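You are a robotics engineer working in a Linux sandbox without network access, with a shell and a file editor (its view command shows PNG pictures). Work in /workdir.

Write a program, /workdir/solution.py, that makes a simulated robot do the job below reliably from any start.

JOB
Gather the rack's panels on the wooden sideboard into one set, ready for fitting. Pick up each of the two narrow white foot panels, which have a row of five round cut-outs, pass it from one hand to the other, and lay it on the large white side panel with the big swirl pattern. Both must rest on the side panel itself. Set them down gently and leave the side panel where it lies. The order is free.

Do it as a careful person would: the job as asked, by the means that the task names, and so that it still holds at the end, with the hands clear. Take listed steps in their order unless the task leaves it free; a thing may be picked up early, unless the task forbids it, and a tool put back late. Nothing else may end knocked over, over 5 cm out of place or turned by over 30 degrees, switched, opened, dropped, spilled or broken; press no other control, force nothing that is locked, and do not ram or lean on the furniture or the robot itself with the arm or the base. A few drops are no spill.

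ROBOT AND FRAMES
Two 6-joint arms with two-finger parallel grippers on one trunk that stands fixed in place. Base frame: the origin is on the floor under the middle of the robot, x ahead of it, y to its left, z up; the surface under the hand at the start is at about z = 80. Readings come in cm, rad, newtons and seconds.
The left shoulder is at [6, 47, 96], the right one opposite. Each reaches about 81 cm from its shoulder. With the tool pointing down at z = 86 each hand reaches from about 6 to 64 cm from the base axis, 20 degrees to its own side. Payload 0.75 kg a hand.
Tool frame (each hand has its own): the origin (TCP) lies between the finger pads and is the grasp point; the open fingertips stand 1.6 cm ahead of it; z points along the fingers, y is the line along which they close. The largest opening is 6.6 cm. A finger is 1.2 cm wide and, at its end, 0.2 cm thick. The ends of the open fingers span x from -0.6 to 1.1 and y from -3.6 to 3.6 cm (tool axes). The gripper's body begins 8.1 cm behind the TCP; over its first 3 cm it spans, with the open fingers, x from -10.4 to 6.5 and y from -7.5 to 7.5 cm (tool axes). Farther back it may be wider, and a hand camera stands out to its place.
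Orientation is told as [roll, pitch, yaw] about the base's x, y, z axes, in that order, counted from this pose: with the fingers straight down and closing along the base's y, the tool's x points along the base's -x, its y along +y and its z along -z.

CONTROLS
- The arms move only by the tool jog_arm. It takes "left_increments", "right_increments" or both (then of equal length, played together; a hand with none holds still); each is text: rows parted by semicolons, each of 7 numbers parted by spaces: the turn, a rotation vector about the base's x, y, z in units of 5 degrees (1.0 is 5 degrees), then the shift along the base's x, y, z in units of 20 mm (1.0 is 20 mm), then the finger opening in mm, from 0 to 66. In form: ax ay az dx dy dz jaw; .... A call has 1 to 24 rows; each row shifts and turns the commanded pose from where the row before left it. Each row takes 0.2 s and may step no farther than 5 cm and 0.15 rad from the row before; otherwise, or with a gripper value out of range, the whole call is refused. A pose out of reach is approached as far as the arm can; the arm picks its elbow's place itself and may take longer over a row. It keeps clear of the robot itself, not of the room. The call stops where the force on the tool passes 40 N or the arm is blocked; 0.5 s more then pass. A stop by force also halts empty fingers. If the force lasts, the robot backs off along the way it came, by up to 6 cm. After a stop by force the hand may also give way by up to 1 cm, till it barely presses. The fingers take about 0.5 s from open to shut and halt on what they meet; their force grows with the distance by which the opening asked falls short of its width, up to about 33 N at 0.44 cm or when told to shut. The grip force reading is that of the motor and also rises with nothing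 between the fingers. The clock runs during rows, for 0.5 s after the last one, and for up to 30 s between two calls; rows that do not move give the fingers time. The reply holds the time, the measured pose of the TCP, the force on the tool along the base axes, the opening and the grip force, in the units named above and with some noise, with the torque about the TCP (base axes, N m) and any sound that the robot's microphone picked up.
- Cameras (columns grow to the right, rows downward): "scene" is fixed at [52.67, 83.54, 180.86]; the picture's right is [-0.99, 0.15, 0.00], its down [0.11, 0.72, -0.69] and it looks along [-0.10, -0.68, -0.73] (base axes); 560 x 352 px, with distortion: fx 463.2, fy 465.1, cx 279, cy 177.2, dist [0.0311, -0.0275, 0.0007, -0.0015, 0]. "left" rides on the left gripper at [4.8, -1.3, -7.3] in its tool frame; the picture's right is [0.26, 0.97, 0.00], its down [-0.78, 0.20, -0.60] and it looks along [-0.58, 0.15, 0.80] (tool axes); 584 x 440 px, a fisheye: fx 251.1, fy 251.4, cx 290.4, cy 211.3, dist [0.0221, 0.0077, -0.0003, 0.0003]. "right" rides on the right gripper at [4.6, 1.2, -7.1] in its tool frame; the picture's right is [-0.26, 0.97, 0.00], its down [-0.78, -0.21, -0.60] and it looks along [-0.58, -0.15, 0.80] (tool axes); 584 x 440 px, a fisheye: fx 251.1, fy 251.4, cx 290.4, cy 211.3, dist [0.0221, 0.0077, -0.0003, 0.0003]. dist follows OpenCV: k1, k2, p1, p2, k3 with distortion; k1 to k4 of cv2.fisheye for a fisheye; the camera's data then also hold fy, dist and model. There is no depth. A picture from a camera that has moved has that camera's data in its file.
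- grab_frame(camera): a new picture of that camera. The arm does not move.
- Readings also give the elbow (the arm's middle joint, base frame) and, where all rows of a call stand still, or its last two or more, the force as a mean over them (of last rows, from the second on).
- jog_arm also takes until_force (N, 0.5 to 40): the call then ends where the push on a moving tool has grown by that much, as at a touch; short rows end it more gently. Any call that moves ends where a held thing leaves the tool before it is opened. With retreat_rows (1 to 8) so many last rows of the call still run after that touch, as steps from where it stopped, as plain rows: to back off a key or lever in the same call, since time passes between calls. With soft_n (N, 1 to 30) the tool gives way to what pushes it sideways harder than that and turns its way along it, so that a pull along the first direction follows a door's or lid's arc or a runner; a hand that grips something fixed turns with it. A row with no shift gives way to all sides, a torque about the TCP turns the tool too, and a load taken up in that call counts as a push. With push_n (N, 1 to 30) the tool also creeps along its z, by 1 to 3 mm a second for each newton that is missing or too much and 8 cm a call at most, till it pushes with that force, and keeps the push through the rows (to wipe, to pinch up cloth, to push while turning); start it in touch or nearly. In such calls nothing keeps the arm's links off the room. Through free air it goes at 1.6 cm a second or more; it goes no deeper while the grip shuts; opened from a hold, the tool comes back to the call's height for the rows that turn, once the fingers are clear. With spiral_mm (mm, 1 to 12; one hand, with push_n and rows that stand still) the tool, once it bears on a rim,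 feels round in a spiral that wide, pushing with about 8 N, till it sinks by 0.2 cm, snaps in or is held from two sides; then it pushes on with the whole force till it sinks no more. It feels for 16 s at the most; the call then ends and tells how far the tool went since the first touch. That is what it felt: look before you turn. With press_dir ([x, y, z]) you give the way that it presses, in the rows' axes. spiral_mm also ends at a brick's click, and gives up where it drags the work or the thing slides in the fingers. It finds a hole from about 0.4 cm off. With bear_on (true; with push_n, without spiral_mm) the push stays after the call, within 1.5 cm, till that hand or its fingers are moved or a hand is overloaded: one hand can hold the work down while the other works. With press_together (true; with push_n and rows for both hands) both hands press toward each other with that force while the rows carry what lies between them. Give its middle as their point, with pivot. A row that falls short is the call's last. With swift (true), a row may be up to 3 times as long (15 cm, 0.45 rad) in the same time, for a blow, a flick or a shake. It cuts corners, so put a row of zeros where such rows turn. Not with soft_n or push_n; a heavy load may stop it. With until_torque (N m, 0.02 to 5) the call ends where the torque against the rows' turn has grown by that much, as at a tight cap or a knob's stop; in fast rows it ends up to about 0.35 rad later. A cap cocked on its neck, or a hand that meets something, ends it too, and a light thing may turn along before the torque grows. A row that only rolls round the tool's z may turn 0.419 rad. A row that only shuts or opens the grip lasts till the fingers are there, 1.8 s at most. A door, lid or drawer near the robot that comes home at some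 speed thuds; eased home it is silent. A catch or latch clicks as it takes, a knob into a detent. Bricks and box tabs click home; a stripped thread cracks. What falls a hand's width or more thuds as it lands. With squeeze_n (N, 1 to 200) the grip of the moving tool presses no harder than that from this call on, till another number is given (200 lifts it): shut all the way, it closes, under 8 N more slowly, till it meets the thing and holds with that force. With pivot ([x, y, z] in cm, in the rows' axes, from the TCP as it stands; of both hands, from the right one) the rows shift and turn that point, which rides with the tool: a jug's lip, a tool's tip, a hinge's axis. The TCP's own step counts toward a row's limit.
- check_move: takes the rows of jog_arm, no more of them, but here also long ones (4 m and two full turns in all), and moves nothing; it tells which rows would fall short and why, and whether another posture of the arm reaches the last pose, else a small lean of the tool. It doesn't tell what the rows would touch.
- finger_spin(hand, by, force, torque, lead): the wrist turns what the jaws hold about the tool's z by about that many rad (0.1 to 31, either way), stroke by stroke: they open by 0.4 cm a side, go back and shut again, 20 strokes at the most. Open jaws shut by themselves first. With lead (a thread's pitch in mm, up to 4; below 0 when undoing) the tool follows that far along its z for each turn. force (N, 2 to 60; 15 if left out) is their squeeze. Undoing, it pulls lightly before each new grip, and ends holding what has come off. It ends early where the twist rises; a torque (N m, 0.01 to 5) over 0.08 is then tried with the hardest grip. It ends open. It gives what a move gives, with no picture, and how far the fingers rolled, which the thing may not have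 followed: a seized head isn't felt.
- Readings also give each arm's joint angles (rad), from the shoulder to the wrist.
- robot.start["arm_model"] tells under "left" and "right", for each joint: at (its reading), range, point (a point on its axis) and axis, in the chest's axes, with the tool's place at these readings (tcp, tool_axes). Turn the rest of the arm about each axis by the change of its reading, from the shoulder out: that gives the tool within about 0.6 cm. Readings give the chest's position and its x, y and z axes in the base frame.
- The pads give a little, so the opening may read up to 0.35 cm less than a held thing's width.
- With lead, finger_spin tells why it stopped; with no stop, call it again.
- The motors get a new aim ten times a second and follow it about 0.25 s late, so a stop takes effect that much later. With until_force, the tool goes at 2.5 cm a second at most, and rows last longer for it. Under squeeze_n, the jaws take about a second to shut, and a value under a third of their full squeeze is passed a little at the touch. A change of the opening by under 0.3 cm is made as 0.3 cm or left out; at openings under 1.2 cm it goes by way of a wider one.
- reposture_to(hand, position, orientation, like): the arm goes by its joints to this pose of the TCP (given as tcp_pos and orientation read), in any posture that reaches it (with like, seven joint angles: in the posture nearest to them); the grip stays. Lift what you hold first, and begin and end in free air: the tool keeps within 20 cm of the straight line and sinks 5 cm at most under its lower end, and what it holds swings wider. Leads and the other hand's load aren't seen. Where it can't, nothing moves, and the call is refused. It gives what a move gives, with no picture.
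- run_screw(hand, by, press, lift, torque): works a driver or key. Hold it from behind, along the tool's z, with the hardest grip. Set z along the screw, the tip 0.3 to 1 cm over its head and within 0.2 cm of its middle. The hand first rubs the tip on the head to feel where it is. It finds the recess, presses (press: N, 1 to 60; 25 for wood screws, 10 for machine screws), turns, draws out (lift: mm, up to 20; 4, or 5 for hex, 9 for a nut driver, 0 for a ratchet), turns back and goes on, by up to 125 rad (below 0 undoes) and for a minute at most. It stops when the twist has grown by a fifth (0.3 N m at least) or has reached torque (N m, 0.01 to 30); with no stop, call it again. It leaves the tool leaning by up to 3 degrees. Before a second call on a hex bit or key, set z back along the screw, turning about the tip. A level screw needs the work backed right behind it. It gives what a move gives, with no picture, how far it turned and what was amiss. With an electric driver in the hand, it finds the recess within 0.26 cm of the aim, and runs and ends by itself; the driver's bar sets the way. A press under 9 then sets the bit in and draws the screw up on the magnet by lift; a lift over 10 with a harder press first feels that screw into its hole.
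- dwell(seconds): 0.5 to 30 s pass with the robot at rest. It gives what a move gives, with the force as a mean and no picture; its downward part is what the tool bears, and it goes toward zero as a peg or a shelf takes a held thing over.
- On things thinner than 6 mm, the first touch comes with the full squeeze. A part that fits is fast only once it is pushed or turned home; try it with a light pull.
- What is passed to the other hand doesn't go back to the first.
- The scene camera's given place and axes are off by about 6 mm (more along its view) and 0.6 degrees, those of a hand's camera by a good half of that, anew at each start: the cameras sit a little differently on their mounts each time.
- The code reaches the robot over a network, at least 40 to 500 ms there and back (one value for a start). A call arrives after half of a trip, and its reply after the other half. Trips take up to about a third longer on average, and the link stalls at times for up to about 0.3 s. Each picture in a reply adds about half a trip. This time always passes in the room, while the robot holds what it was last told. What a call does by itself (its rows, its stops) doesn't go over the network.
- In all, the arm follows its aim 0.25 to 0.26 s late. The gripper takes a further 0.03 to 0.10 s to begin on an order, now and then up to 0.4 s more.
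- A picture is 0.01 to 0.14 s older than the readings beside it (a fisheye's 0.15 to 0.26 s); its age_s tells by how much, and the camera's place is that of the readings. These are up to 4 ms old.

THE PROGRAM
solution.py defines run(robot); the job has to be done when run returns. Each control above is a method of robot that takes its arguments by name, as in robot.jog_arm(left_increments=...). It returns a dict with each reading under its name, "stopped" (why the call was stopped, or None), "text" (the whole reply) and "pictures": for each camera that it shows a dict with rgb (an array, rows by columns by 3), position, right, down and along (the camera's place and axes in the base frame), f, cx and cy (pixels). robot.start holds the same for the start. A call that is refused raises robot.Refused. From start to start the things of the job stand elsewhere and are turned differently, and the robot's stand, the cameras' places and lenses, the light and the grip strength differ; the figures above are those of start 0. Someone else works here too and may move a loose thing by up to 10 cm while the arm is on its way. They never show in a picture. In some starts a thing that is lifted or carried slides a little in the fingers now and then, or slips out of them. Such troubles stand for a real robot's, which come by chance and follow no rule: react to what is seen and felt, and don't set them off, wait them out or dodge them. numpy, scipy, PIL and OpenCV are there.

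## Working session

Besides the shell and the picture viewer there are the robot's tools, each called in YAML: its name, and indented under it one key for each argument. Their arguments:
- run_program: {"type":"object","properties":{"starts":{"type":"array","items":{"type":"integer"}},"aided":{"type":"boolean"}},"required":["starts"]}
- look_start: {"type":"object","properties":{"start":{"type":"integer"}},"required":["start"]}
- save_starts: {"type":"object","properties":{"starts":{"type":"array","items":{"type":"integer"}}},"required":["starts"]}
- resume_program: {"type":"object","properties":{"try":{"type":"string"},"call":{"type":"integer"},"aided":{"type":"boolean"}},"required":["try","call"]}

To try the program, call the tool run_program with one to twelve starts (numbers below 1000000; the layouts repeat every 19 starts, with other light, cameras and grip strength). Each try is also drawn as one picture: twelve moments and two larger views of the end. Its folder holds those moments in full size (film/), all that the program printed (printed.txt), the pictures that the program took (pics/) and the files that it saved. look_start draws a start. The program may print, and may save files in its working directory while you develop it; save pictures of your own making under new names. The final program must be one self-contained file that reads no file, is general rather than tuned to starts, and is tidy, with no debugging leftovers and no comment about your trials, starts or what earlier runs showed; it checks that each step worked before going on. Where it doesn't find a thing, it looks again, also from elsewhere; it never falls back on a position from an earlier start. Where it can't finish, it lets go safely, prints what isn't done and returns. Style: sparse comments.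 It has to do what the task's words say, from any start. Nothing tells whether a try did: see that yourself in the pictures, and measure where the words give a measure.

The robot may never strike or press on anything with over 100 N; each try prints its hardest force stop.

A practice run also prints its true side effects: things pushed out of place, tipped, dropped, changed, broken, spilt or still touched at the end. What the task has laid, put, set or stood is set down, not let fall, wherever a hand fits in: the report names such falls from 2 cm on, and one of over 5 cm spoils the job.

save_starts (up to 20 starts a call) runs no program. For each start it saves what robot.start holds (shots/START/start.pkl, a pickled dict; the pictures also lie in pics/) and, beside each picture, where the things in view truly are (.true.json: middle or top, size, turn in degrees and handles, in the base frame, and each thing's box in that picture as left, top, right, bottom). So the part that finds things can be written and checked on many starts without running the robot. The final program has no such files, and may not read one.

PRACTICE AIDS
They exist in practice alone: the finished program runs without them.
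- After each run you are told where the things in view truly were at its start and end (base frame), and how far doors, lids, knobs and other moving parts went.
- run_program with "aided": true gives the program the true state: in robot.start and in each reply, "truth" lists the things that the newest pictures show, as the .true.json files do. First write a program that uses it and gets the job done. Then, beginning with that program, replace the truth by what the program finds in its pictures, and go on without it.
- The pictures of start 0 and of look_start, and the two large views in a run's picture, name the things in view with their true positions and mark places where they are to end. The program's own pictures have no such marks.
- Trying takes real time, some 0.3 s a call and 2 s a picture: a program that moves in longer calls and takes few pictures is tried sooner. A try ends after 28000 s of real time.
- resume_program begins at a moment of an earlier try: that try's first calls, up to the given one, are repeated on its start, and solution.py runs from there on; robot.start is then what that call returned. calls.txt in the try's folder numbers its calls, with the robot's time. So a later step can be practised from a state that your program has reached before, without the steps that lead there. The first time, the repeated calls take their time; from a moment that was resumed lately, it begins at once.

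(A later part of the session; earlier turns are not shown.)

run_program:
  starts: [98,117,136,155,174,193,231,250,269,288,79,212]
  aided: true

```text
start 98: the program ran to its end; ended at 23 s after 17 calls; force stops 0; side effects: foot panel is still touched; picture: runs/031_start98/film.png
truly, at the start (base frame, cm): white foot panel middle [53.0, 25.5, 81.4], turned 90.0 degrees; white side panel middle [53.0, 0.0, 81.5], turned -180.0 degrees; white foot panel middle [47.3, -33.1, 81.5], turned -123.0 degrees; blue liner cloth middle [53.0, -33.8, 80.1], its own corners [[66.2, -58.6, 80.1], [65.8, -10.7, 80.1], [40.1, -9.7, 80.1], [40.5, -57.6, 80.1]], 100% lying open; top sideboard drawer middle [47.4, -20.0, 63.1], slid to 0.0 (shut 0.0, open 28.8)
truly, at the end (base frame, cm): white foot panel middle [53.0, 25.5, 81.4], turned 90.0 degrees; white side panel middle [53.0, 0.0, 81.5], turned -180.0 degrees; white foot panel middle [47.2, -32.1, 90.2], turned -122.0 degrees; blue liner cloth middle [53.0, -33.8, 80.1], its own corners [[66.3, -58.6, 80.1], [65.8, -10.7, 80.1], [40.1, -9.7, 80.1], [40.6, -57.5, 80.1]], 100% lying open; top sideboard drawer middle [47.4, -20.0, 63.1], slid to 0.0 (shut 0.0, open 28.8)
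truly, parts that move: top sideboard drawer slides from 0 (shut) to 288 (open) mm: 0 at the start, 0 to 0 on the way, 0 at the end
    [([53.0, -33.8, 80.1], 80.3)] [47.4, -33.0, 81.6] -124.0 1 [80.1, 83.1]
    [([53.0, -33.8, 80.1], 80.3)] [47.2, -32.2, 90.2] -122.0 2 [88.2, 92.2]

start 117: the program ran to its end; ended at 19 s after 17 calls; force stops 0; side effects: foot panel is still touched; picture: runs/031_start117/film.png
truly, at the start (base frame, cm): white foot panel middle [53.0, 25.5, 81.4], turned 90.0 degrees; white side panel middle [53.0, 0.0, 81.5], turned -180.0 degrees; white foot panel middle [47.3, -33.1, 81.5], turned -123.0 degrees; blue liner cloth middle [53.0, -33.8, 80.1], its own corners [[66.2, -58.6, 80.1], [65.8, -10.7, 80.1], [40.1, -9.7, 80.1], [40.5, -57.6, 80.1]], 100% lying open; top sideboard drawer middle [47.4, -20.0, 63.1], slid to 0.0 (shut 0.0, open 28.8)
truly, at the end (base frame, cm): white foot panel middle [53.0, 25.5, 81.4], turned 90.0 degrees; white side panel middle [53.0, 0.0, 81.5], turned -180.0 degrees; white foot panel middle [47.2, -32.2, 89.9], turned -121.0 degrees; blue liner cloth middle [54.2, -32.8, 81.2], its own corners [[70.4, -50.2, 80.1], [65.8, -10.7, 80.1], [40.1, -9.7, 80.1], [45.9, -57.2, 80.1]], 92% lying open; top sideboard drawer middle [47.4, -20.0, 63.1], slid to 0.0 (shut 0.0, open 28.8); desk lamp plug middle [73.8, -59.0, 93.0], turned -90.0 degrees
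truly, parts that move: top sideboard drawer slides from 0 (shut) to 288 (open) mm: 0 at the start, 0 to 0 on the way, 0 at the end
    [([53.1, -33.8, 80.1], 80.3)] [47.4, -33.1, 81.6] -123.0 1 [80.0, 83.1]
    [([54.2, -32.8, 81.2], 87.7)] [47.2, -32.2, 89.9] -121.0 5 [87.1, 92.7]

start 136: the program ran to its end; ended at 26 s after 17 calls; force stops 0; side effects: basket liner was pushed out of place; foot panel is still touched; picture: runs/031_start136/film.png
truly, at the start (base frame, cm): white foot panel middle [53.0, 25.5, 81.4], turned 90.0 degrees; white side panel middle [53.0, 0.0, 81.5], turned -180.0 degrees; white foot panel middle [47.3, -33.1, 81.5], turned -123.0 degrees; blue liner cloth middle [53.0, -33.8, 80.1], its own corners [[66.2, -58.6, 80.1], [65.8, -10.7, 80.1], [40.1, -9.7, 80.1], [40.5, -57.6, 80.1]], 100% lying open
truly, at the end (base frame, cm): white foot panel middle [53.0, 25.5, 81.4], turned 90.0 degrees; white side panel middle [53.0, 0.0, 81.5], turned -180.0 degrees; white foot panel middle [47.3, -32.8, 90.1], turned -122.0 degrees; blue liner cloth middle [54.8, -32.6, 81.5], its own corners [[71.1, -48.1, 80.1], [65.8, -10.8, 80.1], [40.1, -9.7, 80.1], [47.8, -57.0, 80.1]], 88% lying open; top sideboard drawer middle [47.4, -20.0, 63.1], slid to 0.0 (shut 0.0, open 28.8); desk lamp plug middle [73.8, -59.0, 93.0], turned -90.0 degrees
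truly, parts that move: top sideboard drawer slides from 0 (shut) to 288 (open) mm: 0 at the start, 0 to 0 on the way, 0 at the end
    [([53.1, -33.9, 80.1], 80.6)] [47.5, -33.3, 81.6] -123.0 1 [80.0, 83.2]
    [([54.8, -32.6, 81.5], 88.6)] [47.3, -32.8, 90.1] -122.0 2 [88.2, 92.0]

start 155: the program ran to its end; ended at 21 s after 17 calls; force stops 0; side effects: basket liner was pushed out of place; foot panel is still touched; picture: runs/031_start155/film.png
truly, at the start (base frame, cm): white foot panel middle [53.0, 25.5, 81.4], turned 90.0 degrees; white side panel middle [53.0, 0.0, 81.5], turned 180.0 degrees; white foot panel middle [47.3, -33.1, 81.5], turned -123.0 degrees; blue liner cloth middle [53.0, -33.9, 80.1], its own corners [[66.2, -58.6, 80.1], [65.8, -10.7, 80.1], [40.1, -9.7, 80.1], [40.5, -57.6, 80.1]], 100% lying open; top sideboard drawer middle [47.4, -20.0, 63.1], slid to 0.0 (shut 0.0, open 28.8); tape measure middle [65.0, 43.0, 83.3], turned 180.0 degrees
truly, at the end (base frame, cm): white foot panel middle [53.0, 25.5, 81.4], turned 90.0 degrees; white side panel middle [53.0, 0.0, 81.5], turned 180.0 degrees; white foot panel middle [47.3, -32.5, 90.4], turned -122.0 degrees; blue liner cloth middle [54.8, -32.6, 81.6], its own corners [[70.3, -48.7, 80.1], [65.8, -10.8, 80.1], [40.1, -9.8, 80.1], [48.1, -57.0, 80.1]], 87% lying open; top sideboard drawer middle [47.4, -20.0, 63.1], slid to 0.0 (shut 0.0, open 28.8); tape measure middle [65.0, 43.0, 83.3], turned 180.0 degrees; desk lamp plug middle [73.8, -59.0, 93.0], turned -90.0 degrees
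truly, parts that move: top sideboard drawer slides from 0 (shut) to 288 (open) mm: 0 at the start, 0 to 0 on the way, 0 at the end
    [([53.1, -33.8, 80.1], 80.7)] [47.4, -33.1, 81.6] -123.0 2 [79.9, 83.4]
    [([54.8, -32.6, 81.6], 89.0)] [47.2, -32.5, 90.4] -122.0 2 [88.5, 92.3]

start 174: the program ran to its end; ended at 22 s after 17 calls; force stops 0; side effects: foot panel is still touched; picture: runs/031_start174/film.png
truly, at the start (base frame, cm): white foot panel middle [53.0, 25.5, 81.4], turned 90.0 degrees; white side panel middle [53.0, 0.0, 81.5], turned 180.0 degrees; white foot panel middle [47.3, -33.1, 81.5], turned -123.0 degrees; blue liner cloth middle [53.0, -33.9, 80.1], its own corners [[66.2, -58.6, 80.1], [65.8, -10.7, 80.1], [40.1, -9.7, 80.1], [40.5, -57.6, 80.1]], 100% lying open; top sideboard drawer middle [47.4, -20.0, 63.1], slid to 0.0 (shut 0.0, open 28.8); tape measure middle [65.0, 43.0, 83.3], turned 180.0 degrees
truly, at the end (base frame, cm): white foot panel middle [53.0, 25.5, 81.4], turned 90.0 degrees; white side panel middle [53.0, 0.0, 81.5], turned 180.0 degrees; white foot panel middle [47.0, -32.5, 90.1], turned -121.0 degrees; blue liner cloth middle [54.6, -32.6, 81.4], its own corners [[71.0, -48.1, 80.1], [65.8, -10.7, 80.1], [40.1, -9.9, 80.1], [47.3, -57.1, 80.1]], 89% lying open; top sideboard drawer middle [47.4, -20.0, 63.1], slid to 0.0 (shut 0.0, open 28.8); tape measure middle [65.0, 43.0, 83.3], turned 180.0 degrees
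truly, parts that move: top sideboard drawer slides from 0 (shut) to 288 (open) mm: 0 at the start, 0 to 0 on the way, 0 at the end
    [([53.0, -33.9, 80.1], 80.2)] [47.3, -33.2, 81.5] -123.0 0 [80.1, 83.0]
    [([54.6, -32.6, 81.4], 88.5)] [47.0, -32.5, 90.1] -121.0 3 [88.0, 92.3]

start 193: the program ran to its end; ended at 20 s after 17 calls; force stops 0; side effects: basket liner was pushed out of place; foot panel is still touched; picture: runs/031_start193/film.png
truly, at the start (base frame, cm): white foot panel middle [53.0, 25.5, 81.4], turned 90.0 degrees; white side panel middle [53.0, 0.0, 81.5], turned 180.0 degrees; white foot panel middle [47.3, -33.1, 81.5], turned -123.0 degrees; blue liner cloth middle [53.0, -33.9, 80.1], its own corners [[66.2, -58.6, 80.1], [65.8, -10.7, 80.1], [40.1, -9.7, 80.1], [40.5, -57.6, 80.1]], 100% lying open; tape measure middle [65.0, 43.0, 83.3], turned 180.0 degrees
truly, at the end (base frame, cm): white foot panel middle [53.0, 25.5, 81.4], turned 90.0 degrees; white side panel middle [53.0, 0.0, 81.5], turned 180.0 degrees; white foot panel middle [47.1, -32.4, 90.3], turned -121.0 degrees; blue liner cloth middle [54.7, -32.5, 81.5], its own corners [[71.2, -47.6, 80.1], [65.8, -10.7, 80.1], [40.1, -9.9, 80.1], [47.9, -57.0, 80.1]], 88% lying open; top sideboard drawer middle [47.4, -20.0, 63.1], slid to 0.0 (shut 0.0, open 28.8); tape measure middle [65.0, 43.0, 83.3], turned 180.0 degrees; desk lamp plug middle [73.8, -59.0, 93.0], turned -90.0 degrees
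truly, parts that move: top sideboard drawer slides from 0 (shut) to 288 (open) mm: 0 at the start, 0 to 0 on the way, 0 at the end
    [([53.1, -33.8, 80.1], 80.6)] [47.4, -33.1, 81.6] -123.0 1 [80.0, 83.2]
    [([54.7, -32.5, 81.5], 88.8)] [47.1, -32.4, 90.3] -121.0 2 [88.4, 92.2]

start 231: the program ran to its end; ended at 27 s after 17 calls; force stops 0; side effects: basket liner was pushed out of place; foot panel is still touched; picture: runs/031_start231/film.png
truly, at the start (base frame, cm): white foot panel middle [53.0, 25.5, 81.4], turned 90.0 degrees; white side panel middle [53.0, 0.0, 81.5], turned -180.0 degrees; white foot panel middle [47.3, -33.1, 81.5], turned -123.0 degrees; blue liner cloth middle [53.0, -33.8, 80.1], its own corners [[66.2, -58.6, 80.1], [65.8, -10.7, 80.1], [40.1, -9.7, 80.1], [40.5, -57.6, 80.1]], 100% lying open
truly, at the end (base frame, cm): white foot panel middle [53.0, 25.5, 81.4], turned 90.0 degrees; white side panel middle [53.0, 0.0, 81.5], turned -180.0 degrees; white foot panel middle [47.0, -32.4, 90.4], turned -122.0 degrees; blue liner cloth middle [54.6, -32.5, 81.5], its own corners [[71.0, -47.5, 80.1], [65.8, -10.7, 80.1], [40.1, -9.9, 80.1], [47.7, -57.0, 80.1]], 88% lying open; top sideboard drawer middle [47.4, -20.0, 63.1], slid to 0.0 (shut 0.0, open 28.8); desk lamp plug middle [73.8, -59.0, 93.0], turned -90.0 degrees
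truly, parts that move: top sideboard drawer slides from 0 (shut) to 288 (open) mm: 0 at the start, 0 to 0 on the way, 0 at the end
    [([53.0, -33.8, 80.1], 80.2)] [47.4, -33.0, 81.5] -123.0 0 [80.1, 83.0]
    [([54.6, -32.5, 81.5], 88.8)] [47.0, -32.4, 90.4] -122.0 2 [88.4, 92.3]

start 250: the program ran to its end; ended at 27 s after 17 calls; force stops 0; side effects: foot panel is still touched; picture: runs/031_start250/film.png
truly, at the start (base frame, cm): white foot panel middle [53.0, 25.5, 81.4], turned 90.0 degrees; white side panel middle [53.0, 0.0, 81.5], turned 180.0 degrees; white foot panel middle [47.3, -33.1, 81.5], turned -123.0 degrees; blue liner cloth middle [53.0, -33.9, 80.1], its own corners [[66.2, -58.6, 80.1], [65.8, -10.7, 80.1], [40.1, -9.7, 80.1], [40.5, -57.6, 80.1]], 100% lying open; top sideboard drawer middle [47.4, -20.0, 63.1], slid to 0.0 (shut 0.0, open 28.8)
truly, at the end (base frame, cm): white foot panel middle [53.0, 25.5, 81.4], turned 90.0 degrees; white side panel middle [53.0, 0.0, 81.5], turned 180.0 degrees; white foot panel middle [47.4, -32.3, 90.3], turned -122.0 degrees; blue liner cloth middle [53.1, -33.8, 80.1], its own corners [[66.5, -58.5, 80.1], [65.8, -10.7, 80.1], [40.1, -9.7, 80.1], [40.7, -57.6, 80.1]], 100% lying open; top sideboard drawer middle [47.4, -20.0, 63.1], slid to 0.0 (shut 0.0, open 28.8); desk lamp plug middle [73.8, -59.0, 93.0], turned -90.0 degrees
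truly, parts that move: top sideboard drawer slides from 0 (shut) to 288 (open) mm: 0 at the start, 0 to 0 on the way, 0 at the end; middle sideboard drawer slides from 0 (shut) to 288 (open) mm: 0 at the start, 0 to 0 on the way, 0 at the end
    [([53.1, -33.8, 80.1], 80.3)] [47.6, -33.1, 81.5] -123.0 1 [80.0, 83.0]
    [([53.1, -33.8, 80.1], 80.3)] [47.4, -32.3, 90.3] -122.0 2 [88.4, 92.1]

start 269: the program ran to its end; ended at 21 s after 17 calls; force stops 0; side effects: foot panel is still touched; picture: runs/031_start269/film.png
truly, at the start (base frame, cm): white foot panel middle [53.0, 25.5, 81.4], turned 90.0 degrees; white side panel middle [53.0, 0.0, 81.5], turned 180.0 degrees; white foot panel middle [47.3, -33.1, 81.5], turned -123.0 degrees; blue liner cloth middle [53.0, -33.9, 80.1], its own corners [[66.2, -58.6, 80.1], [65.8, -10.7, 80.1], [40.1, -9.7, 80.1], [40.5, -57.6, 80.1]], 100% lying open; top sideboard drawer middle [47.4, -20.0, 63.1], slid to 0.0 (shut 0.0, open 28.8); tape measure middle [65.0, 43.0, 83.3], turned 180.0 degrees
truly, at the end (base frame, cm): white foot panel middle [53.0, 25.5, 81.4], turned 90.0 degrees; white side panel middle [53.0, 0.0, 81.5], turned 180.0 degrees; white foot panel middle [47.2, -32.6, 90.2], turned -122.0 degrees; blue liner cloth middle [53.1, -33.8, 80.1], its own corners [[66.5, -58.5, 80.1], [65.8, -10.7, 80.1], [40.1, -9.7, 80.1], [40.7, -57.6, 80.1]], 100% lying open; top sideboard drawer middle [47.4, -20.0, 63.1], slid to 0.0 (shut 0.0, open 28.8); tape measure middle [65.0, 43.0, 83.3], turned 180.0 degrees; desk lamp plug middle [73.8, -59.0, 93.0], turned -90.0 degrees
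truly, parts that move: top sideboard drawer slides from 0 (shut) to 288 (open) mm: 0 at the start, 0 to 0 on the way, 0 at the end
    [([53.1, -33.8, 80.1], 80.3)] [47.5, -33.2, 81.6] -123.0 1 [79.9, 83.3]
    [([53.1, -33.8, 80.1], 80.3)] [47.2, -32.6, 90.2] -122.0 2 [88.3, 92.2]

start 288: the program ran to its end; ended at 20 s after 17 calls; force stops 0; side effects: foot panel is still touched; picture: runs/031_start288/film.png
truly, at the start (base frame, cm): white foot panel middle [53.0, 25.5, 81.4], turned 90.0 degrees; white side panel middle [53.0, 0.0, 81.5], turned -180.0 degrees; white foot panel middle [47.3, -33.1, 81.5], turned -123.0 degrees; blue liner cloth middle [53.0, -33.8, 80.1], its own corners [[66.2, -58.6, 80.1], [65.8, -10.7, 80.1], [40.1, -9.7, 80.1], [40.5, -57.6, 80.1]], 100% lying open
truly, at the end (base frame, cm): white foot panel middle [53.0, 25.5, 81.4], turned 90.0 degrees; white side panel middle [53.0, 0.0, 81.5], turned -180.0 degrees; white foot panel middle [47.2, -32.4, 89.6], turned -121.0 degrees; blue liner cloth middle [54.0, -32.9, 81.0], its own corners [[70.0, -51.5, 80.1], [65.8, -10.7, 80.1], [40.1, -9.8, 80.1], [45.0, -57.2, 80.1]], 93% lying open; top sideboard drawer middle [47.4, -20.0, 63.1], slid to 0.0 (shut 0.0, open 28.8); desk lamp plug middle [73.8, -59.0, 93.0], turned -90.0 degrees
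truly, parts that move: top sideboard drawer slides from 0 (shut) to 288 (open) mm: 0 at the start, 0 to 0 on the way, 0 at the end
    [([53.1, -33.8, 80.1], 80.7)] [47.4, -33.2, 81.6] -123.0 1 [79.9, 83.3]
    [([54.0, -32.9, 81.0], 87.0)] [47.2, -32.4, 89.6] -121.0 6 [86.5, 92.7]

start 79: the program ran to its end; ended at 21 s after 17 calls; force stops 0; side effects: foot panel is still touched; picture: runs/031_start79/film.png
truly, at the start (base frame, cm): white foot panel middle [53.0, 25.5, 81.4], turned 90.0 degrees; white side panel middle [53.0, 0.0, 81.5], turned -180.0 degrees; white foot panel middle [47.3, -33.1, 81.5], turned -123.0 degrees; blue liner cloth middle [53.0, -33.8, 80.1], its own corners [[66.2, -58.6, 80.1], [65.8, -10.7, 80.1], [40.1, -9.7, 80.1], [40.5, -57.6, 80.1]], 100% lying open; top sideboard drawer middle [47.4, -20.0, 63.1], slid to 0.0 (shut 0.0, open 28.8)
truly, at the end (base frame, cm): white foot panel middle [53.0, 25.5, 81.4], turned 90.0 degrees; white side panel middle [53.0, 0.0, 81.5], turned -180.0 degrees; white foot panel middle [47.1, -32.5, 90.0], turned -122.0 degrees; blue liner cloth middle [53.0, -33.8, 80.1], its own corners [[66.2, -58.6, 80.1], [65.8, -10.6, 80.1], [40.1, -9.7, 80.1], [40.5, -57.5, 80.1]], 100% lying open; top sideboard drawer middle [47.4, -20.0, 63.1], slid to 0.0 (shut 0.0, open 28.8); desk lamp plug middle [73.8, -59.0, 93.0], turned -90.0 degrees
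truly, parts that move: top sideboard drawer slides from 0 (shut) to 288 (open) mm: 0 at the start, 0 to 0 on the way, 0 at the end
    [([53.0, -33.8, 80.1], 80.2)] [47.4, -33.2, 81.5] -123.0 0 [80.1, 83.0]
    [([53.0, -33.8, 80.1], 80.2)] [47.1, -32.5, 90.0] -122.0 2 [87.9, 92.1]

start 212: the program ran to its end; ended at 24 s after 17 calls; force stops 0; side effects: foot panel is still touched; picture: runs/031_start212/film.png
truly, at the start (base frame, cm): white foot panel middle [53.0, 25.5, 81.4], turned 90.0 degrees; white side panel middle [53.0, 0.0, 81.5], turned 180.0 degrees; white foot panel middle [47.3, -33.1, 81.5], turned -123.0 degrees; blue liner cloth middle [53.0, -33.9, 80.1], its own corners [[66.2, -58.6, 80.1], [65.8, -10.7, 80.1], [40.1, -9.7, 80.1], [40.5, -57.6, 80.1]], 100% lying open; top sideboard drawer middle [47.4, -20.0, 63.1], slid to 0.0 (shut 0.0, open 28.8); tape measure middle [65.0, 43.0, 83.3], turned 180.0 degrees
truly, at the end (base frame, cm): white foot panel middle [53.0, 25.5, 81.4], turned 90.0 degrees; white side panel middle [53.0, 0.0, 81.5], turned 180.0 degrees; white foot panel middle [47.1, -32.7, 90.3], turned -121.0 degrees; blue liner cloth middle [53.6, -33.4, 80.1], its own corners [[68.4, -56.5, 80.1], [65.8, -10.7, 80.1], [40.1, -9.7, 80.1], [42.6, -57.6, 80.1]], 100% lying open; top sideboard drawer middle [47.4, -20.0, 63.1], slid to 0.0 (shut 0.0, open 28.8); tape measure middle [65.0, 43.0, 83.3], turned 180.0 degrees; desk lamp plug middle [73.8, -59.0, 93.0], turned -90.0 degrees
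truly, parts that move: top sideboard drawer slides from 0 (shut) to 288 (open) mm: 0 at the start, 0 to 0 on the way, 0 at the end
    [([53.0, -33.9, 80.1], 80.3)] [47.4, -33.3, 81.6] -123.0 1 [80.0, 83.1]
    [([53.6, -33.4, 80.1], 81.8)] [47.1, -32.7, 90.3] -121.0 2 [88.3, 92.2]
```

```bash
cd /workdir && python3 exp.py 'look(); rot(30,0); look(); rot(30,0); look(); rot(-60,0); rot(-30,0); look(); rot(-30,0); look(); rot(60,0); look(); mv(0,0,4); look(); mv(0,0,4); look(); mv(0,0,4); look(); mv(0,0,4); look();  mv(0,0,4); look()'; tail -3 runs/031_start231/calls.txt | cut -c1-100
```

```text
15 23.7 s grab_frame
16 25.8 s jog_arm
17 26.2 s grab_frame
```

resume_program:
  try: "031_start231"
  call: 16
  aided: true

```text
start 231: the program ran to its end; ended at 56 s after 22 calls; force stops 0; side effects: basket liner was pushed out of place; foot panel is still touched; picture: runs/032_start231/film.png
truly, at the start (base frame, cm): white foot panel middle [53.0, 25.5, 81.4], turned 90.0 degrees; white side panel middle [53.0, 0.0, 81.5], turned -180.0 degrees; white foot panel middle [47.3, -33.1, 81.5], turned -123.0 degrees; blue liner cloth middle [53.0, -33.8, 80.1], its own corners [[66.2, -58.6, 80.1], [65.8, -10.7, 80.1], [40.1, -9.7, 80.1], [40.5, -57.6, 80.1]], 100% lying open
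truly, at the end (base frame, cm): white foot panel middle [53.0, 25.5, 81.4], turned 90.0 degrees; white side panel middle [57.1, -4.5, 81.5], turned -165.0 degrees; white foot panel middle [48.0, -31.6, 112.1], turned -125.0 degrees; blue liner cloth middle [59.4, -35.4, 93.1], its own corners [[63.9, -39.4, 92.3], [67.4, -32.4, 80.1], [47.5, -19.6, 80.3], [62.5, -39.8, 84.8]], 26% lying open
truly, parts that move: top sideboard drawer slides from 0 (shut) to 288 (open) mm: 0 at the start, 0 to 0 on the way, 0 at the end
    [([54.6, -32.5, 81.5], 88.8)] [47.0, -32.4, 90.4] -122.0 2 [88.4, 92.3]
[38.63, -29.41, 92.11] [10.9, 9.4, -4.3] 0.2 
    [([56.0, -32.0, 82.7], 91.5)] [47.8, -32.8, 92.3] -124.0 30 [87.5, 97.1]
[38.72, -29.42, 92.16] [12.9, 7.0, -5.1] 0.2 
    [([56.1, -31.8, 82.8], 92.1)] [47.7, -32.3, 92.9] -125.0 39 [87.4, 98.3]
[38.66, -29.35, 92.19] [10.8, 6.6, -7.6] 0.2 
[38.48, -29.64, 92.87] [-8.4, -8.6, -1.7] 0.2 
    [([55.8, -32.0, 81.3], 89.4)] [46.8, -31.8, 91.5] -123.0 12 [87.9, 95.2]
[38.63, -29.58, 92.92] [-8.9, -9.7, -2.4] 0.2 
    [([55.9, -31.9, 80.9], 88.2)] [46.8, -32.4, 90.5] -120.0 19 [86.5, 94.5]
[38.64, -29.5, 92.13] [10.8, 5.6, -4.1] 0.2 
    [([56.3, -31.8, 82.7], 92.2)] [47.6, -32.5, 92.8] -125.0 39 [87.4, 98.1]
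[38.52, -29.42, 95.6] [1.7, 2.5, -11.6] 0.2 
    [([56.1, -32.6, 83.4], 93.8)] [47.7, -32.5, 96.2] -125.0 40 [90.3, 102.1]
[38.55, -29.38, 99.67] [3.2, 2.6, -12.0] 0.2 
    [([56.8, -33.1, 85.3], 97.3)] [47.7, -32.3, 100.2] -125.0 40 [94.2, 106.2]
[38.64, -29.33, 103.49] [3.9, 2.1, -10.4] 0.22 
    [([58.0, -33.3, 87.5], 101.0)] [47.7, -32.1, 104.0] -125.0 40 [97.9, 110.1]
[38.88, -29.26, 107.57] [3.4, 0.5, -10.8] 0.22 
    [([58.8, -34.2, 90.1], 105.0)] [47.9, -31.8, 108.0] -125.0 40 [101.8, 114.2]
[38.95, -29.18, 111.61] [2.0, 0.5, -9.2] 0.22 
    [([59.4, -35.4, 93.1], 109.0)] [48.0, -31.6, 112.0] -125.0 40 [105.8, 118.3]
```

```bash
cd /workdir && python3 exp.py 'mv(0,0,-10.0,size=1.5); look()
    for k in range(5):
        still(14,20); look(); still(0); mv(0,0,5); look(); mv(0,0,-5)'
```

```text
(no output)
```

resume_program:
  try: "031_start231"
  call: 16
  aided: true

```text
start 231: the program ran to its end; ended at 92 s after 32 calls; force stops 0; side effects: foot panel is still touched; picture: runs/033_start231/film.png
truly, at the start (base frame, cm): white foot panel middle [53.0, 25.5, 81.4], turned 90.0 degrees; white side panel middle [53.0, 0.0, 81.5], turned -180.0 degrees; white foot panel middle [47.3, -33.1, 81.5], turned -123.0 degrees; blue liner cloth middle [53.0, -33.8, 80.1], its own corners [[66.2, -58.6, 80.1], [65.8, -10.7, 80.1], [40.1, -9.7, 80.1], [40.5, -57.6, 80.1]], 100% lying open
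truly, at the end (base frame, cm): white foot panel middle [53.0, 25.5, 81.4], turned 90.0 degrees; white side panel middle [53.0, 0.0, 81.5], turned -180.0 degrees; white foot panel middle [47.8, -32.9, 82.1], turned -123.0 degrees; blue liner cloth middle [54.8, -32.5, 80.2], its own corners [[71.4, -47.4, 80.1], [65.8, -10.7, 80.1], [40.1, -9.8, 80.1], [48.1, -56.9, 80.1]], 88% lying open; top sideboard drawer middle [47.4, -20.0, 63.1], slid to 0.0 (shut 0.0, open 28.8)
truly, parts that move: top sideboard drawer slides from 0 (shut) to 288 (open) mm: 0 at the start, 0 to 0 on the way, 0 at the end
[38.88, -29.38, 83.35] [1.0, 2.0, 6.0] 0.2 
    [([54.8, -32.5, 80.3], 82.0)] [47.8, -32.8, 82.5] -123.0 1 [80.8, 84.1]
[38.83, -29.4, 83.24] [-2.1, -2.7, 2.2] 1.4 
    [([54.8, -32.5, 80.2], 81.9)] [47.7, -32.7, 81.8] -123.0 2 [80.0, 83.7]
[38.82, -29.41, 83.22] [-1.1, -0.1, 4.9] 0.2 
[38.3, -29.75, 86.7] [-0.5, 1.1, -11.4] 0.2 
    [([54.8, -32.5, 80.4], 83.9)] [47.0, -32.9, 84.9] -123.0 1 [83.4, 86.5]
[38.76, -29.41, 83.28] [2.5, 1.1, 5.7] 0.2 
[38.68, -29.43, 83.12] [1.4, 1.2, 3.7] 1.4 
    [([54.8, -32.5, 80.2], 81.9)] [47.6, -32.9, 81.9] -123.0 2 [80.0, 83.8]
[38.66, -29.44, 83.09] [-1.6, -0.6, 3.6] 0.2 
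[38.27, -29.7, 86.75] [1.3, 0.5, -11.1] 0.2 
    [([54.8, -32.5, 80.4], 84.2)] [47.0, -32.8, 85.2] -123.0 1 [83.6, 86.7]
[38.77, -29.34, 83.27] [1.4, 2.6, 6.6] 0.2 
[38.7, -29.39, 83.16] [-0.8, -0.9, 3.4] 1.4 
    [([54.8, -32.5, 80.2], 81.9)] [47.7, -32.8, 81.9] -123.0 2 [80.0, 83.8]
[38.68, -29.42, 83.12] [1.1, 2.0, 5.0] 0.2 
[38.2, -29.73, 86.77] [0.2, 0.6, -10.8] 0.2 
    [([54.8, -32.5, 80.4], 84.1)] [47.0, -32.9, 85.1] -122.0 1 [83.6, 86.7]
[38.85, -29.47, 83.24] [1.9, 1.9, 6.4] 0.2 
[38.74, -29.47, 83.12] [-0.4, 0.0, 4.4] 1.4 
    [([54.8, -32.5, 80.2], 81.9)] [47.8, -33.0, 81.9] -123.0 2 [80.0, 83.8]
[38.72, -29.48, 83.09] [-1.6, -1.3, 3.2] 0.2 
[38.29, -29.76, 86.77] [0.1, 1.0, -11.6] 0.2 
    [([54.8, -32.5, 80.4], 84.2)] [47.1, -32.9, 85.2] -122.0 1 [83.6, 86.7]
[38.8, -29.39, 83.34] [1.2, 1.6, 7.5] 0.2 
[38.71, -29.41, 83.16] [-3.7, -2.3, 3.2] 1.4 
    [([54.8, -32.5, 80.2], 81.9)] [47.8, -32.9, 81.9] -123.0 2 [80.0, 83.8]
[38.7, -29.42, 83.14] [1.7, 3.3, 4.1] 0.2 
[38.28, -29.74, 86.77] [2.3, 0.1, -10.6] 0.2 
    [([54.8, -32.5, 80.4], 84.1)] [47.1, -33.0, 85.1] -123.0 1 [83.6, 86.7]
[38.78, -29.38, 83.33] [0.8, 1.8, 6.8] 0.2
```

```bash
cd /workdir && cat runs/031_start79/calls.txt | paste - - - - ; python3 exp.py 'd=[0.02783,-0.01623,0.00026,0.0849,-0.00957,-0.2428]; jog([[x*0.6 for x in d]+[26]]*3+[[0]*6+[26]]); still(0); look(); up(1.5,0); look(); up(4,0); look()'
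```

```text
1 2.9 s jog_arm	2 4.3 s jog_arm	3 4.4 s grab_frame	4 7.9 s jog_arm
5 8.1 s grab_frame	6 10.6 s jog_arm	7 10.8 s grab_frame	8 13.1 s jog_arm
9 13.3 s grab_frame	10 15.2 s jog_arm	11 15.3 s grab_frame	12 16.8 s jog_arm
13 18.5 s jog_arm	14 18.6 s grab_frame	15 19.2 s grab_frame	16 21.0 s jog_arm
17 21.2 s grab_frame			
```

resume_program:
  try: "031_start79"
  call: 9
  aided: true

```text
start 79: the program ran to its end; ended at 20 s after 7 calls; force stops 0; side effects: foot panel is still touched; picture: runs/034_start79/film.png
truly, at the start (base frame, cm): white foot panel middle [53.0, 25.5, 81.4], turned 90.0 degrees; white side panel middle [53.0, 0.0, 81.5], turned -180.0 degrees; white foot panel middle [47.3, -33.1, 81.5], turned -123.0 degrees; blue liner cloth middle [53.0, -33.8, 80.1], its own corners [[66.2, -58.6, 80.1], [65.8, -10.7, 80.1], [40.1, -9.7, 80.1], [40.5, -57.6, 80.1]], 100% lying open; top sideboard drawer middle [47.4, -20.0, 63.1], slid to 0.0 (shut 0.0, open 28.8)
truly, at the end (base frame, cm): white foot panel middle [53.0, 25.5, 81.4], turned 90.0 degrees; white side panel middle [53.0, 0.0, 81.5], turned -180.0 degrees; white foot panel middle [46.6, -33.2, 85.2], turned -123.0 degrees; blue liner cloth middle [53.1, -33.6, 80.4], its own corners [[67.2, -56.7, 80.1], [65.8, -10.7, 80.1], [40.1, -9.7, 80.1], [41.5, -57.6, 80.1]], 99% lying open; top sideboard drawer middle [47.4, -20.0, 63.1], slid to 0.0 (shut 0.0, open 28.8)
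truly, parts that move: top sideboard drawer slides from 0 (shut) to 288 (open) mm: 0 at the start, 0 to 0 on the way, 0 at the end
[38.21, -29.68, 82.75] [-3.9, -2.4, 6.1] 2.59 
[38.25, -29.66, 82.74] [-3.2, 0.0, 4.4] 0.21 
    [([53.0, -33.9, 80.1], 80.2)] [47.3, -33.2, 81.5] -123.0 0 [80.1, 83.0]
[37.81, -29.97, 82.96] [0.3, -1.6, -10.6] 0.21 
    [([53.0, -33.8, 80.1], 80.7)] [46.7, -33.5, 81.7] -123.0 1 [80.1, 83.3]
[37.85, -29.91, 86.78] [0.6, 0.6, -11.3] 0.21 
    [([53.1, -33.6, 80.4], 83.8)] [46.6, -33.2, 85.2] -123.0 2 [83.3, 87.2]
```

resume_program:
  try: "031_start250"
  call: 9
  aided: true

```text
start 250: the program ran to its end; ended at 25 s after 7 calls; force stops 0; side effects: foot panel is still touched; picture: runs/035_start250/film.png
truly, at the start (base frame, cm): white foot panel middle [53.0, 25.5, 81.4], turned 90.0 degrees; white side panel middle [53.0, 0.0, 81.5], turned 180.0 degrees; white foot panel middle [47.3, -33.1, 81.5], turned -123.0 degrees; blue liner cloth middle [53.0, -33.9, 80.1], its own corners [[66.2, -58.6, 80.1], [65.8, -10.7, 80.1], [40.1, -9.7, 80.1], [40.5, -57.6, 80.1]], 100% lying open; top sideboard drawer middle [47.4, -20.0, 63.1], slid to 0.0 (shut 0.0, open 28.8)
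truly, at the end (base frame, cm): white foot panel middle [53.0, 25.5, 81.4], turned 90.0 degrees; white side panel middle [53.0, 0.0, 81.5], turned 180.0 degrees; white foot panel middle [46.5, -33.2, 85.2], turned -122.0 degrees; blue liner cloth middle [53.1, -33.6, 80.4], its own corners [[67.2, -56.6, 80.1], [65.8, -10.7, 80.1], [40.1, -9.7, 80.1], [41.5, -57.6, 80.1]], 99% lying open; top sideboard drawer middle [47.4, -20.0, 63.1], slid to 0.0 (shut 0.0, open 28.8)
truly, parts that move: top sideboard drawer slides from 0 (shut) to 288 (open) mm: 0 at the start, 0 to 0 on the way, 0 at the end
[38.16, -29.56, 82.72] [-0.3, 0.2, 5.2] 2.61 
[38.21, -29.61, 82.69] [-1.2, -0.8, 6.1] 0.2 
    [([53.0, -33.9, 80.1], 80.2)] [47.3, -33.2, 81.5] -123.0 0 [80.1, 82.9]
[37.75, -30.0, 82.9] [0.5, 0.0, -10.5] 0.2 
    [([53.0, -33.8, 80.1], 80.7)] [46.7, -33.5, 81.6] -123.0 1 [80.0, 83.2]
[37.63, -29.96, 86.74] [0.5, -0.7, -11.7] 0.2 
    [([53.1, -33.6, 80.4], 83.8)] [46.5, -33.2, 85.2] -122.0 2 [83.2, 87.2]
```

resume_program:
  try: "031_start231"
  call: 9
  aided: true

```text
start 231: the program ran to its end; ended at 25 s after 7 calls; force stops 0; side effects: foot panel is still touched; picture: runs/036_start231/film.png
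truly, at the start (base frame, cm): white foot panel middle [53.0, 25.5, 81.4], turned 90.0 degrees; white side panel middle [53.0, 0.0, 81.5], turned -180.0 degrees; white foot panel middle [47.3, -33.1, 81.5], turned -123.0 degrees; blue liner cloth middle [53.0, -33.8, 80.1], its own corners [[66.2, -58.6, 80.1], [65.8, -10.7, 80.1], [40.1, -9.7, 80.1], [40.5, -57.6, 80.1]], 100% lying open
truly, at the end (base frame, cm): white foot panel middle [53.0, 25.5, 81.4], turned 90.0 degrees; white side panel middle [53.0, 0.0, 81.5], turned -180.0 degrees; white foot panel middle [46.3, -33.7, 85.1], turned -123.0 degrees; blue liner cloth middle [53.1, -33.6, 80.4], its own corners [[67.2, -56.7, 80.1], [65.8, -10.7, 80.1], [40.1, -9.7, 80.1], [41.4, -57.6, 80.1]], 99% lying open; top sideboard drawer middle [47.4, -20.0, 63.1], slid to 0.0 (shut 0.0, open 28.8)
truly, parts that move: top sideboard drawer slides from 0 (shut) to 288 (open) mm: 0 at the start, 0 to 0 on the way, 0 at the end
[37.77, -29.93, 82.65] [-1.2, 1.0, 6.4] 2.6 
[37.82, -29.9, 82.61] [0.0, 3.0, 7.0] 0.2 
    [([53.0, -33.9, 80.1], 80.2)] [47.0, -33.6, 81.5] -123.0 0 [80.1, 82.9]
[37.34, -30.32, 82.85] [-0.7, -0.5, -9.9] 0.22 
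    [([53.0, -33.8, 80.1], 80.7)] [46.5, -33.9, 81.6] -123.0 1 [80.0, 83.2]
[37.31, -30.29, 86.63] [-0.2, 0.3, -11.5] 0.2 
    [([53.1, -33.6, 80.4], 83.7)] [46.3, -33.7, 85.1] -123.0 3 [83.1, 87.2]
```

resume_program:
  try: "031_start136"
  call: 9
  aided: true

```text
start 136: the program ran to its end; ended at 25 s after 7 calls; force stops 0; side effects: foot panel is still touched; picture: runs/037_start136/film.png
truly, at the start (base frame, cm): white foot panel middle [53.0, 25.5, 81.4], turned 90.0 degrees; white side panel middle [53.0, 0.0, 81.5], turned -180.0 degrees; white foot panel middle [47.3, -33.1, 81.5], turned -123.0 degrees; blue liner cloth middle [53.0, -33.8, 80.1], its own corners [[66.2, -58.6, 80.1], [65.8, -10.7, 80.1], [40.1, -9.7, 80.1], [40.5, -57.6, 80.1]], 100% lying open
truly, at the end (base frame, cm): white foot panel middle [53.0, 25.5, 81.4], turned 90.0 degrees; white side panel middle [53.0, 0.0, 81.5], turned -180.0 degrees; white foot panel middle [46.5, -33.4, 85.1], turned -123.0 degrees; blue liner cloth middle [53.0, -33.6, 80.4], its own corners [[67.1, -56.8, 80.1], [65.8, -10.7, 80.1], [40.1, -9.7, 80.1], [41.3, -57.6, 80.1]], 100% lying open; top sideboard drawer middle [47.4, -20.0, 63.1], slid to 0.0 (shut 0.0, open 28.8)
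truly, parts that move: top sideboard drawer slides from 0 (shut) to 288 (open) mm: 0 at the start, 0 to 0 on the way, 0 at the end
[38.09, -29.85, 82.88] [0.4, 2.0, 6.0] 2.59 
[38.05, -29.85, 82.81] [-4.2, -2.8, 5.0] 0.21 
    [([53.0, -33.8, 80.1], 80.5)] [47.1, -33.4, 81.5] -123.0 0 [80.1, 83.0]
[37.59, -30.21, 83.0] [-0.6, -0.2, -11.8] 0.21 
    [([53.0, -33.8, 80.1], 80.8)] [46.5, -33.7, 81.6] -123.0 1 [80.1, 83.2]
[37.61, -30.17, 86.83] [0.7, -0.1, -12.0] 0.21 
    [([53.0, -33.6, 80.4], 83.7)] [46.4, -33.4, 85.1] -123.0 3 [83.0, 87.2]
```

```bash
cd /workdir && python3 exp.py 'd=[0.02783,-0.01623,0.00026,0.0849,-0.00957,-0.2428]; jog([[x*0.6 for x in d]+[26]]*3+[[0]*6+[26]]); still(0); look(); mv(0.8,0,0.3,size=.3); look();  mv(0.8,0,0.3,size=.3); look(); mv(1,0,1.5); look(); up(4,0); look()'
```

```text
(no output)
```

resume_program:
  try: "031_start79"
  call: 9
  aided: true

```text
start 79: the program ran to its end; ended at 24 s after 11 calls; force stops 0; side effects: foot panel is still touched; picture: runs/038_start79/film.png
truly, at the start (base frame, cm): white foot panel middle [53.0, 25.5, 81.4], turned 90.0 degrees; white side panel middle [53.0, 0.0, 81.5], turned -180.0 degrees; white foot panel middle [47.3, -33.1, 81.5], turned -123.0 degrees; blue liner cloth middle [53.0, -33.8, 80.1], its own corners [[66.2, -58.6, 80.1], [65.8, -10.7, 80.1], [40.1, -9.7, 80.1], [40.5, -57.6, 80.1]], 100% lying open; top sideboard drawer middle [47.4, -20.0, 63.1], slid to 0.0 (shut 0.0, open 28.8)
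truly, at the end (base frame, cm): white foot panel middle [53.0, 25.5, 81.4], turned 90.0 degrees; white side panel middle [53.0, -0.5, 81.5], turned -180.0 degrees; white foot panel middle [48.8, -34.2, 85.6], turned -122.0 degrees; blue liner cloth middle [54.9, -33.7, 80.5], its own corners [[70.5, -56.4, 80.1], [65.8, -10.8, 80.1], [40.1, -10.4, 80.1], [44.7, -57.9, 80.1]], 97% lying open; top sideboard drawer middle [47.4, -20.0, 63.1], slid to 0.0 (shut 0.0, open 28.8); desk lamp plug middle [73.8, -59.0, 93.0], turned -90.0 degrees
truly, parts that move: top sideboard drawer slides from 0 (shut) to 288 (open) mm: 0 at the start, 0 to 0 on the way, 0 at the end
[38.22, -29.66, 82.75] [-4.4, -2.1, 5.9] 2.59 
[38.26, -29.63, 82.74] [-3.0, 0.2, 5.0] 0.21 
    [([53.0, -33.8, 80.1], 80.3)] [47.3, -33.2, 81.5] -123.0 0 [80.1, 83.0]
[38.71, -30.1, 82.83] [-10.1, -5.0, 2.5] 0.21 
    [([53.4, -34.0, 80.1], 80.6)] [47.7, -33.5, 81.6] -122.0 0 [80.1, 83.1]
[39.37, -30.46, 83.05] [-9.4, -6.0, 0.6] 0.21 
    [([53.9, -34.0, 80.1], 80.7)] [48.4, -33.9, 81.8] -123.0 1 [80.2, 83.3]
[39.97, -31.12, 83.56] [-2.0, -0.3, -9.4] 0.21 
    [([54.4, -33.9, 80.1], 81.0)] [48.9, -34.5, 82.0] -123.0 2 [80.1, 84.0]
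[40.01, -31.09, 87.32] [0.8, 0.7, -12.3] 0.21 
    [([54.9, -33.7, 80.5], 84.0)] [48.8, -34.2, 85.6] -122.0 3 [83.4, 87.8]
```

```bash
cd /workdir && python3 exp.py 'd=[0.02783,-0.01623,0.00026,0.0849,-0.00957,-0.2428]; jog([[x*0.6 for x in d]+[26]]*3+[[0]*6+[26]]); still(0); look(); mv(0.2,0.9,0.6,size=.3); look();  mv(0,0.8,0.3,size=.3); look(); mv(0,1,1.5); look(); up(4,0); look()'
```

```text
(no output)
```

resume_program:
  try: "031_start79"
  call: 9
  aided: true

```text
start 79: the program ran to its end; ended at 24 s after 11 calls; force stops 0; side effects: foot panel is still touched; picture: runs/039_start79/film.png
truly, at the start (base frame, cm): white foot panel middle [53.0, 25.5, 81.4], turned 90.0 degrees; white side panel middle [53.0, 0.0, 81.5], turned -180.0 degrees; white foot panel middle [47.3, -33.1, 81.5], turned -123.0 degrees; blue liner cloth middle [53.0, -33.8, 80.1], its own corners [[66.2, -58.6, 80.1], [65.8, -10.7, 80.1], [40.1, -9.7, 80.1], [40.5, -57.6, 80.1]], 100% lying open; top sideboard drawer middle [47.4, -20.0, 63.1], slid to 0.0 (shut 0.0, open 28.8)
truly, at the end (base frame, cm): white foot panel middle [53.0, 25.5, 81.4], turned 90.0 degrees; white side panel middle [53.0, 0.0, 81.5], turned -180.0 degrees; white foot panel middle [48.1, -31.1, 85.9], turned -123.0 degrees; blue liner cloth middle [53.1, -33.8, 80.1], its own corners [[66.5, -58.5, 80.1], [65.8, -10.6, 80.1], [40.1, -9.7, 80.1], [40.8, -57.6, 80.1]], 100% lying open; top sideboard drawer middle [47.4, -20.0, 63.1], slid to 0.0 (shut 0.0, open 28.8)
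truly, parts that move: top sideboard drawer slides from 0 (shut) to 288 (open) mm: 0 at the start, 0 to 0 on the way, 0 at the end
[38.22, -29.66, 82.75] [-4.4, -2.1, 5.9] 2.59 
[38.26, -29.63, 82.74] [-3.0, 0.2, 5.0] 0.21 
    [([53.0, -33.8, 80.1], 80.3)] [47.3, -33.2, 81.5] -123.0 0 [80.1, 83.0]
[38.75, -29.19, 83.13] [-9.3, -7.8, 1.2] 0.21 
    [([53.1, -33.8, 80.1], 80.4)] [47.7, -32.8, 81.9] -124.0 0 [80.4, 83.4]
[39.17, -28.48, 83.4] [-7.7, -8.9, 1.0] 0.21 
    [([53.1, -33.8, 80.1], 80.3)] [48.2, -32.1, 82.1] -123.0 1 [80.5, 83.7]
[39.48, -27.83, 84.33] [-4.4, -5.8, -3.9] 0.21 
    [([53.1, -33.8, 80.1], 80.3)] [48.4, -31.3, 82.9] -123.0 2 [81.0, 84.7]
[39.33, -27.81, 87.58] [1.5, -0.7, -11.2] 0.21 
    [([53.1, -33.8, 80.1], 80.3)] [48.1, -31.1, 85.9] -123.0 3 [83.7, 88.1]
```

```bash
cd /workdir && cat runs/034_start79/calls.txt | tail -3; python3 exp.py 'd=[0.02783,-0.01623,0.00026,0.0849,-0.00957,-0.2428]; jog([[x*0.6 for x in d]+[26]]*3+[[0]*6+[26]]); still(0); up(1.5,0); up(4,0); look(); mv(0,0,-5.5); look(); mv(0.2,0.9,0.6,size=.3); look();  mv(0,0.8,0.3,size=.3); look(); mv(0,1,0.3); look(); mv(0,1,1.5); look(); up(4,0); look()'
```

```text
14 18.3 s grab_frame
15 19.6 s jog_arm
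16 19.9 s grab_frame
```

resume_program:
  try: "031_start79"
  call: 9
  aided: true

```text
start 79: the program ran to its end; ended at 30 s after 17 calls; force stops 0; side effects: foot panel is still touched; picture: runs/040_start79/film.png
truly, at the start (base frame, cm): white foot panel middle [53.0, 25.5, 81.4], turned 90.0 degrees; white side panel middle [53.0, 0.0, 81.5], turned -180.0 degrees; white foot panel middle [47.3, -33.1, 81.5], turned -123.0 degrees; blue liner cloth middle [53.0, -33.8, 80.1], its own corners [[66.2, -58.6, 80.1], [65.8, -10.7, 80.1], [40.1, -9.7, 80.1], [40.5, -57.6, 80.1]], 100% lying open; top sideboard drawer middle [47.4, -20.0, 63.1], slid to 0.0 (shut 0.0, open 28.8)
truly, at the end (base frame, cm): white foot panel middle [53.0, 25.5, 81.4], turned 90.0 degrees; white side panel middle [53.0, 0.0, 81.5], turned 180.0 degrees; white foot panel middle [48.7, -30.2, 86.1], turned -123.0 degrees; blue liner cloth middle [54.1, -32.8, 80.5], its own corners [[70.6, -52.9, 80.1], [65.8, -10.7, 80.1], [40.1, -9.7, 80.1], [45.1, -57.2, 80.1]], 96% lying open; top sideboard drawer middle [47.4, -20.0, 63.1], slid to 0.0 (shut 0.0, open 28.8)
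truly, parts that move: top sideboard drawer slides from 0 (shut) to 288 (open) mm: 0 at the start, 0 to 0 on the way, 0 at the end
[38.22, -29.66, 82.75] [-4.4, -2.1, 5.9] 2.59 
[38.26, -29.63, 82.74] [-3.0, 0.2, 5.0] 0.21 
[37.84, -29.95, 82.97] [0.1, -0.2, -12.0] 0.21 
[37.83, -29.87, 86.76] [0.2, -0.4, -10.8] 0.21 
    [([53.0, -33.7, 80.4], 83.8)] [46.7, -33.1, 85.2] -123.0 2 [83.3, 87.1]
[38.33, -29.62, 82.78] [1.3, 1.7, 6.0] 0.21 
    [([53.3, -33.7, 80.1], 81.0)] [47.3, -33.3, 81.6] -123.0 0 [80.1, 83.2]
[38.69, -29.2, 83.13] [-9.0, -7.5, 1.1] 0.21 
    [([53.3, -33.7, 80.1], 80.9)] [47.7, -32.8, 81.9] -124.0 0 [80.5, 83.3]
[39.05, -28.57, 83.49] [-8.4, -8.3, 1.0] 0.21 
    [([53.3, -33.7, 80.1], 81.1)] [48.0, -32.2, 82.2] -124.0 0 [80.8, 83.7]
[39.62, -27.72, 83.7] [-9.1, -9.7, 0.8] 0.21 
    [([53.6, -33.4, 80.1], 81.6)] [48.6, -31.3, 82.4] -124.0 0 [80.9, 83.9]
[39.94, -26.87, 84.7] [-6.2, -7.1, -3.0] 0.21 
    [([53.9, -33.1, 80.2], 82.1)] [48.9, -30.4, 83.3] -124.0 1 [81.6, 85.0]
[39.89, -26.89, 87.74] [0.4, -0.1, -10.1] 0.21 
    [([54.1, -32.8, 80.5], 84.6)] [48.7, -30.2, 86.1] -123.0 3 [83.9, 88.2]
```

```bash
cd /workdir && python3 exp.py 'mv(0.2,0.9,0.6,size=.3); look();  mv(0,0.8,0.3,size=.3); look(); mv(0,1,1.5); look(); up(4,0); look()'
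```

```text
(no output)
```

resume_program:
  try: "031_start155"
  call: 14
  aided: true

```text
start 155: the program ran to its end; ended at 25 s after 8 calls; force stops 0; side effects: foot panel is still touched; picture: runs/041_start155/film.png
truly, at the start (base frame, cm): white foot panel middle [53.0, 25.5, 81.4], turned 90.0 degrees; white side panel middle [53.0, 0.0, 81.5], turned 180.0 degrees; white foot panel middle [47.3, -33.1, 81.5], turned -123.0 degrees; blue liner cloth middle [53.0, -33.9, 80.1], its own corners [[66.2, -58.6, 80.1], [65.8, -10.7, 80.1], [40.1, -9.7, 80.1], [40.5, -57.6, 80.1]], 100% lying open; top sideboard drawer middle [47.4, -20.0, 63.1], slid to 0.0 (shut 0.0, open 28.8); tape measure middle [65.0, 43.0, 83.3], turned 180.0 degrees
truly, at the end (base frame, cm): white foot panel middle [53.0, 25.5, 81.4], turned 90.0 degrees; white side panel middle [53.0, 0.0, 81.5], turned 180.0 degrees; white foot panel middle [48.5, -30.9, 86.2], turned -123.0 degrees; blue liner cloth middle [54.0, -33.1, 80.5], its own corners [[70.0, -53.9, 80.1], [65.8, -10.7, 80.1], [40.1, -9.7, 80.1], [44.5, -57.4, 80.1]], 96% lying open; top sideboard drawer middle [47.4, -20.0, 63.1], slid to 0.0 (shut 0.0, open 28.8); tape measure middle [65.0, 43.0, 83.3], turned 180.0 degrees
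truly, parts that move: top sideboard drawer slides from 0 (shut) to 288 (open) mm: 0 at the start, 0 to 0 on the way, 0 at the end
[39.02, -29.23, 83.03] [-7.3, -7.6, 0.7] 0.2 
    [([53.2, -33.8, 80.1], 81.1)] [47.9, -32.7, 82.1] -123.0 2 [80.5, 83.7]
[39.52, -28.52, 83.49] [-9.0, -8.1, 1.9] 0.2 
    [([53.5, -33.6, 80.1], 81.5)] [48.4, -32.0, 82.5] -124.0 2 [80.9, 84.2]
[39.86, -27.79, 84.43] [-5.8, -6.1, -3.8] 0.2 
    [([53.8, -33.3, 80.2], 82.2)] [48.7, -31.2, 83.3] -123.0 1 [81.8, 84.9]
[39.8, -27.79, 87.56] [0.7, -0.4, -12.0] 0.2 
    [([54.0, -33.1, 80.5], 84.8)] [48.5, -30.9, 86.2] -123.0 1 [84.4, 88.0]
```

resume_program:
  try: "031_start231"
  call: 14
  aided: true

```text
start 231: the program ran to its end; ended at 32 s after 8 calls; force stops 0; side effects: foot panel is still touched; picture: runs/042_start231/film.png
truly, at the start (base frame, cm): white foot panel middle [53.0, 25.5, 81.4], turned 90.0 degrees; white side panel middle [53.0, 0.0, 81.5], turned -180.0 degrees; white foot panel middle [47.3, -33.1, 81.5], turned -123.0 degrees; blue liner cloth middle [53.0, -33.8, 80.1], its own corners [[66.2, -58.6, 80.1], [65.8, -10.7, 80.1], [40.1, -9.7, 80.1], [40.5, -57.6, 80.1]], 100% lying open
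truly, at the end (base frame, cm): white foot panel middle [53.0, 25.5, 81.4], turned 90.0 degrees; white side panel middle [53.0, 0.0, 81.5], turned -180.0 degrees; white foot panel middle [48.6, -30.6, 86.1], turned -122.0 degrees; blue liner cloth middle [53.2, -33.8, 80.1], its own corners [[66.8, -58.2, 80.1], [65.8, -10.6, 80.1], [40.1, -9.7, 80.1], [41.1, -57.7, 80.1]], 100% lying open; top sideboard drawer middle [47.4, -20.0, 63.1], slid to 0.0 (shut 0.0, open 28.8)
truly, parts that move: top sideboard drawer slides from 0 (shut) to 288 (open) mm: 0 at the start, 0 to 0 on the way, 0 at the end
[39.1, -28.97, 83.24] [-7.5, -7.0, -1.0] 0.2 
    [([53.2, -33.7, 80.1], 80.7)] [48.0, -32.4, 82.2] -123.0 1 [80.7, 83.8]
[39.64, -28.29, 83.69] [-9.1, -7.9, 0.4] 0.2 
    [([53.2, -33.8, 80.1], 80.4)] [48.5, -31.7, 82.7] -123.0 1 [81.1, 84.3]
[39.99, -27.51, 84.62] [-4.5, -6.2, -3.1] 0.2 
    [([53.2, -33.8, 80.1], 80.4)] [48.8, -30.9, 83.5] -123.0 1 [81.8, 85.2]
[39.88, -27.45, 87.83] [0.1, 0.1, -11.0] 0.2 
    [([53.2, -33.8, 80.1], 80.4)] [48.6, -30.6, 86.1] -122.0 4 [83.3, 88.8]
```

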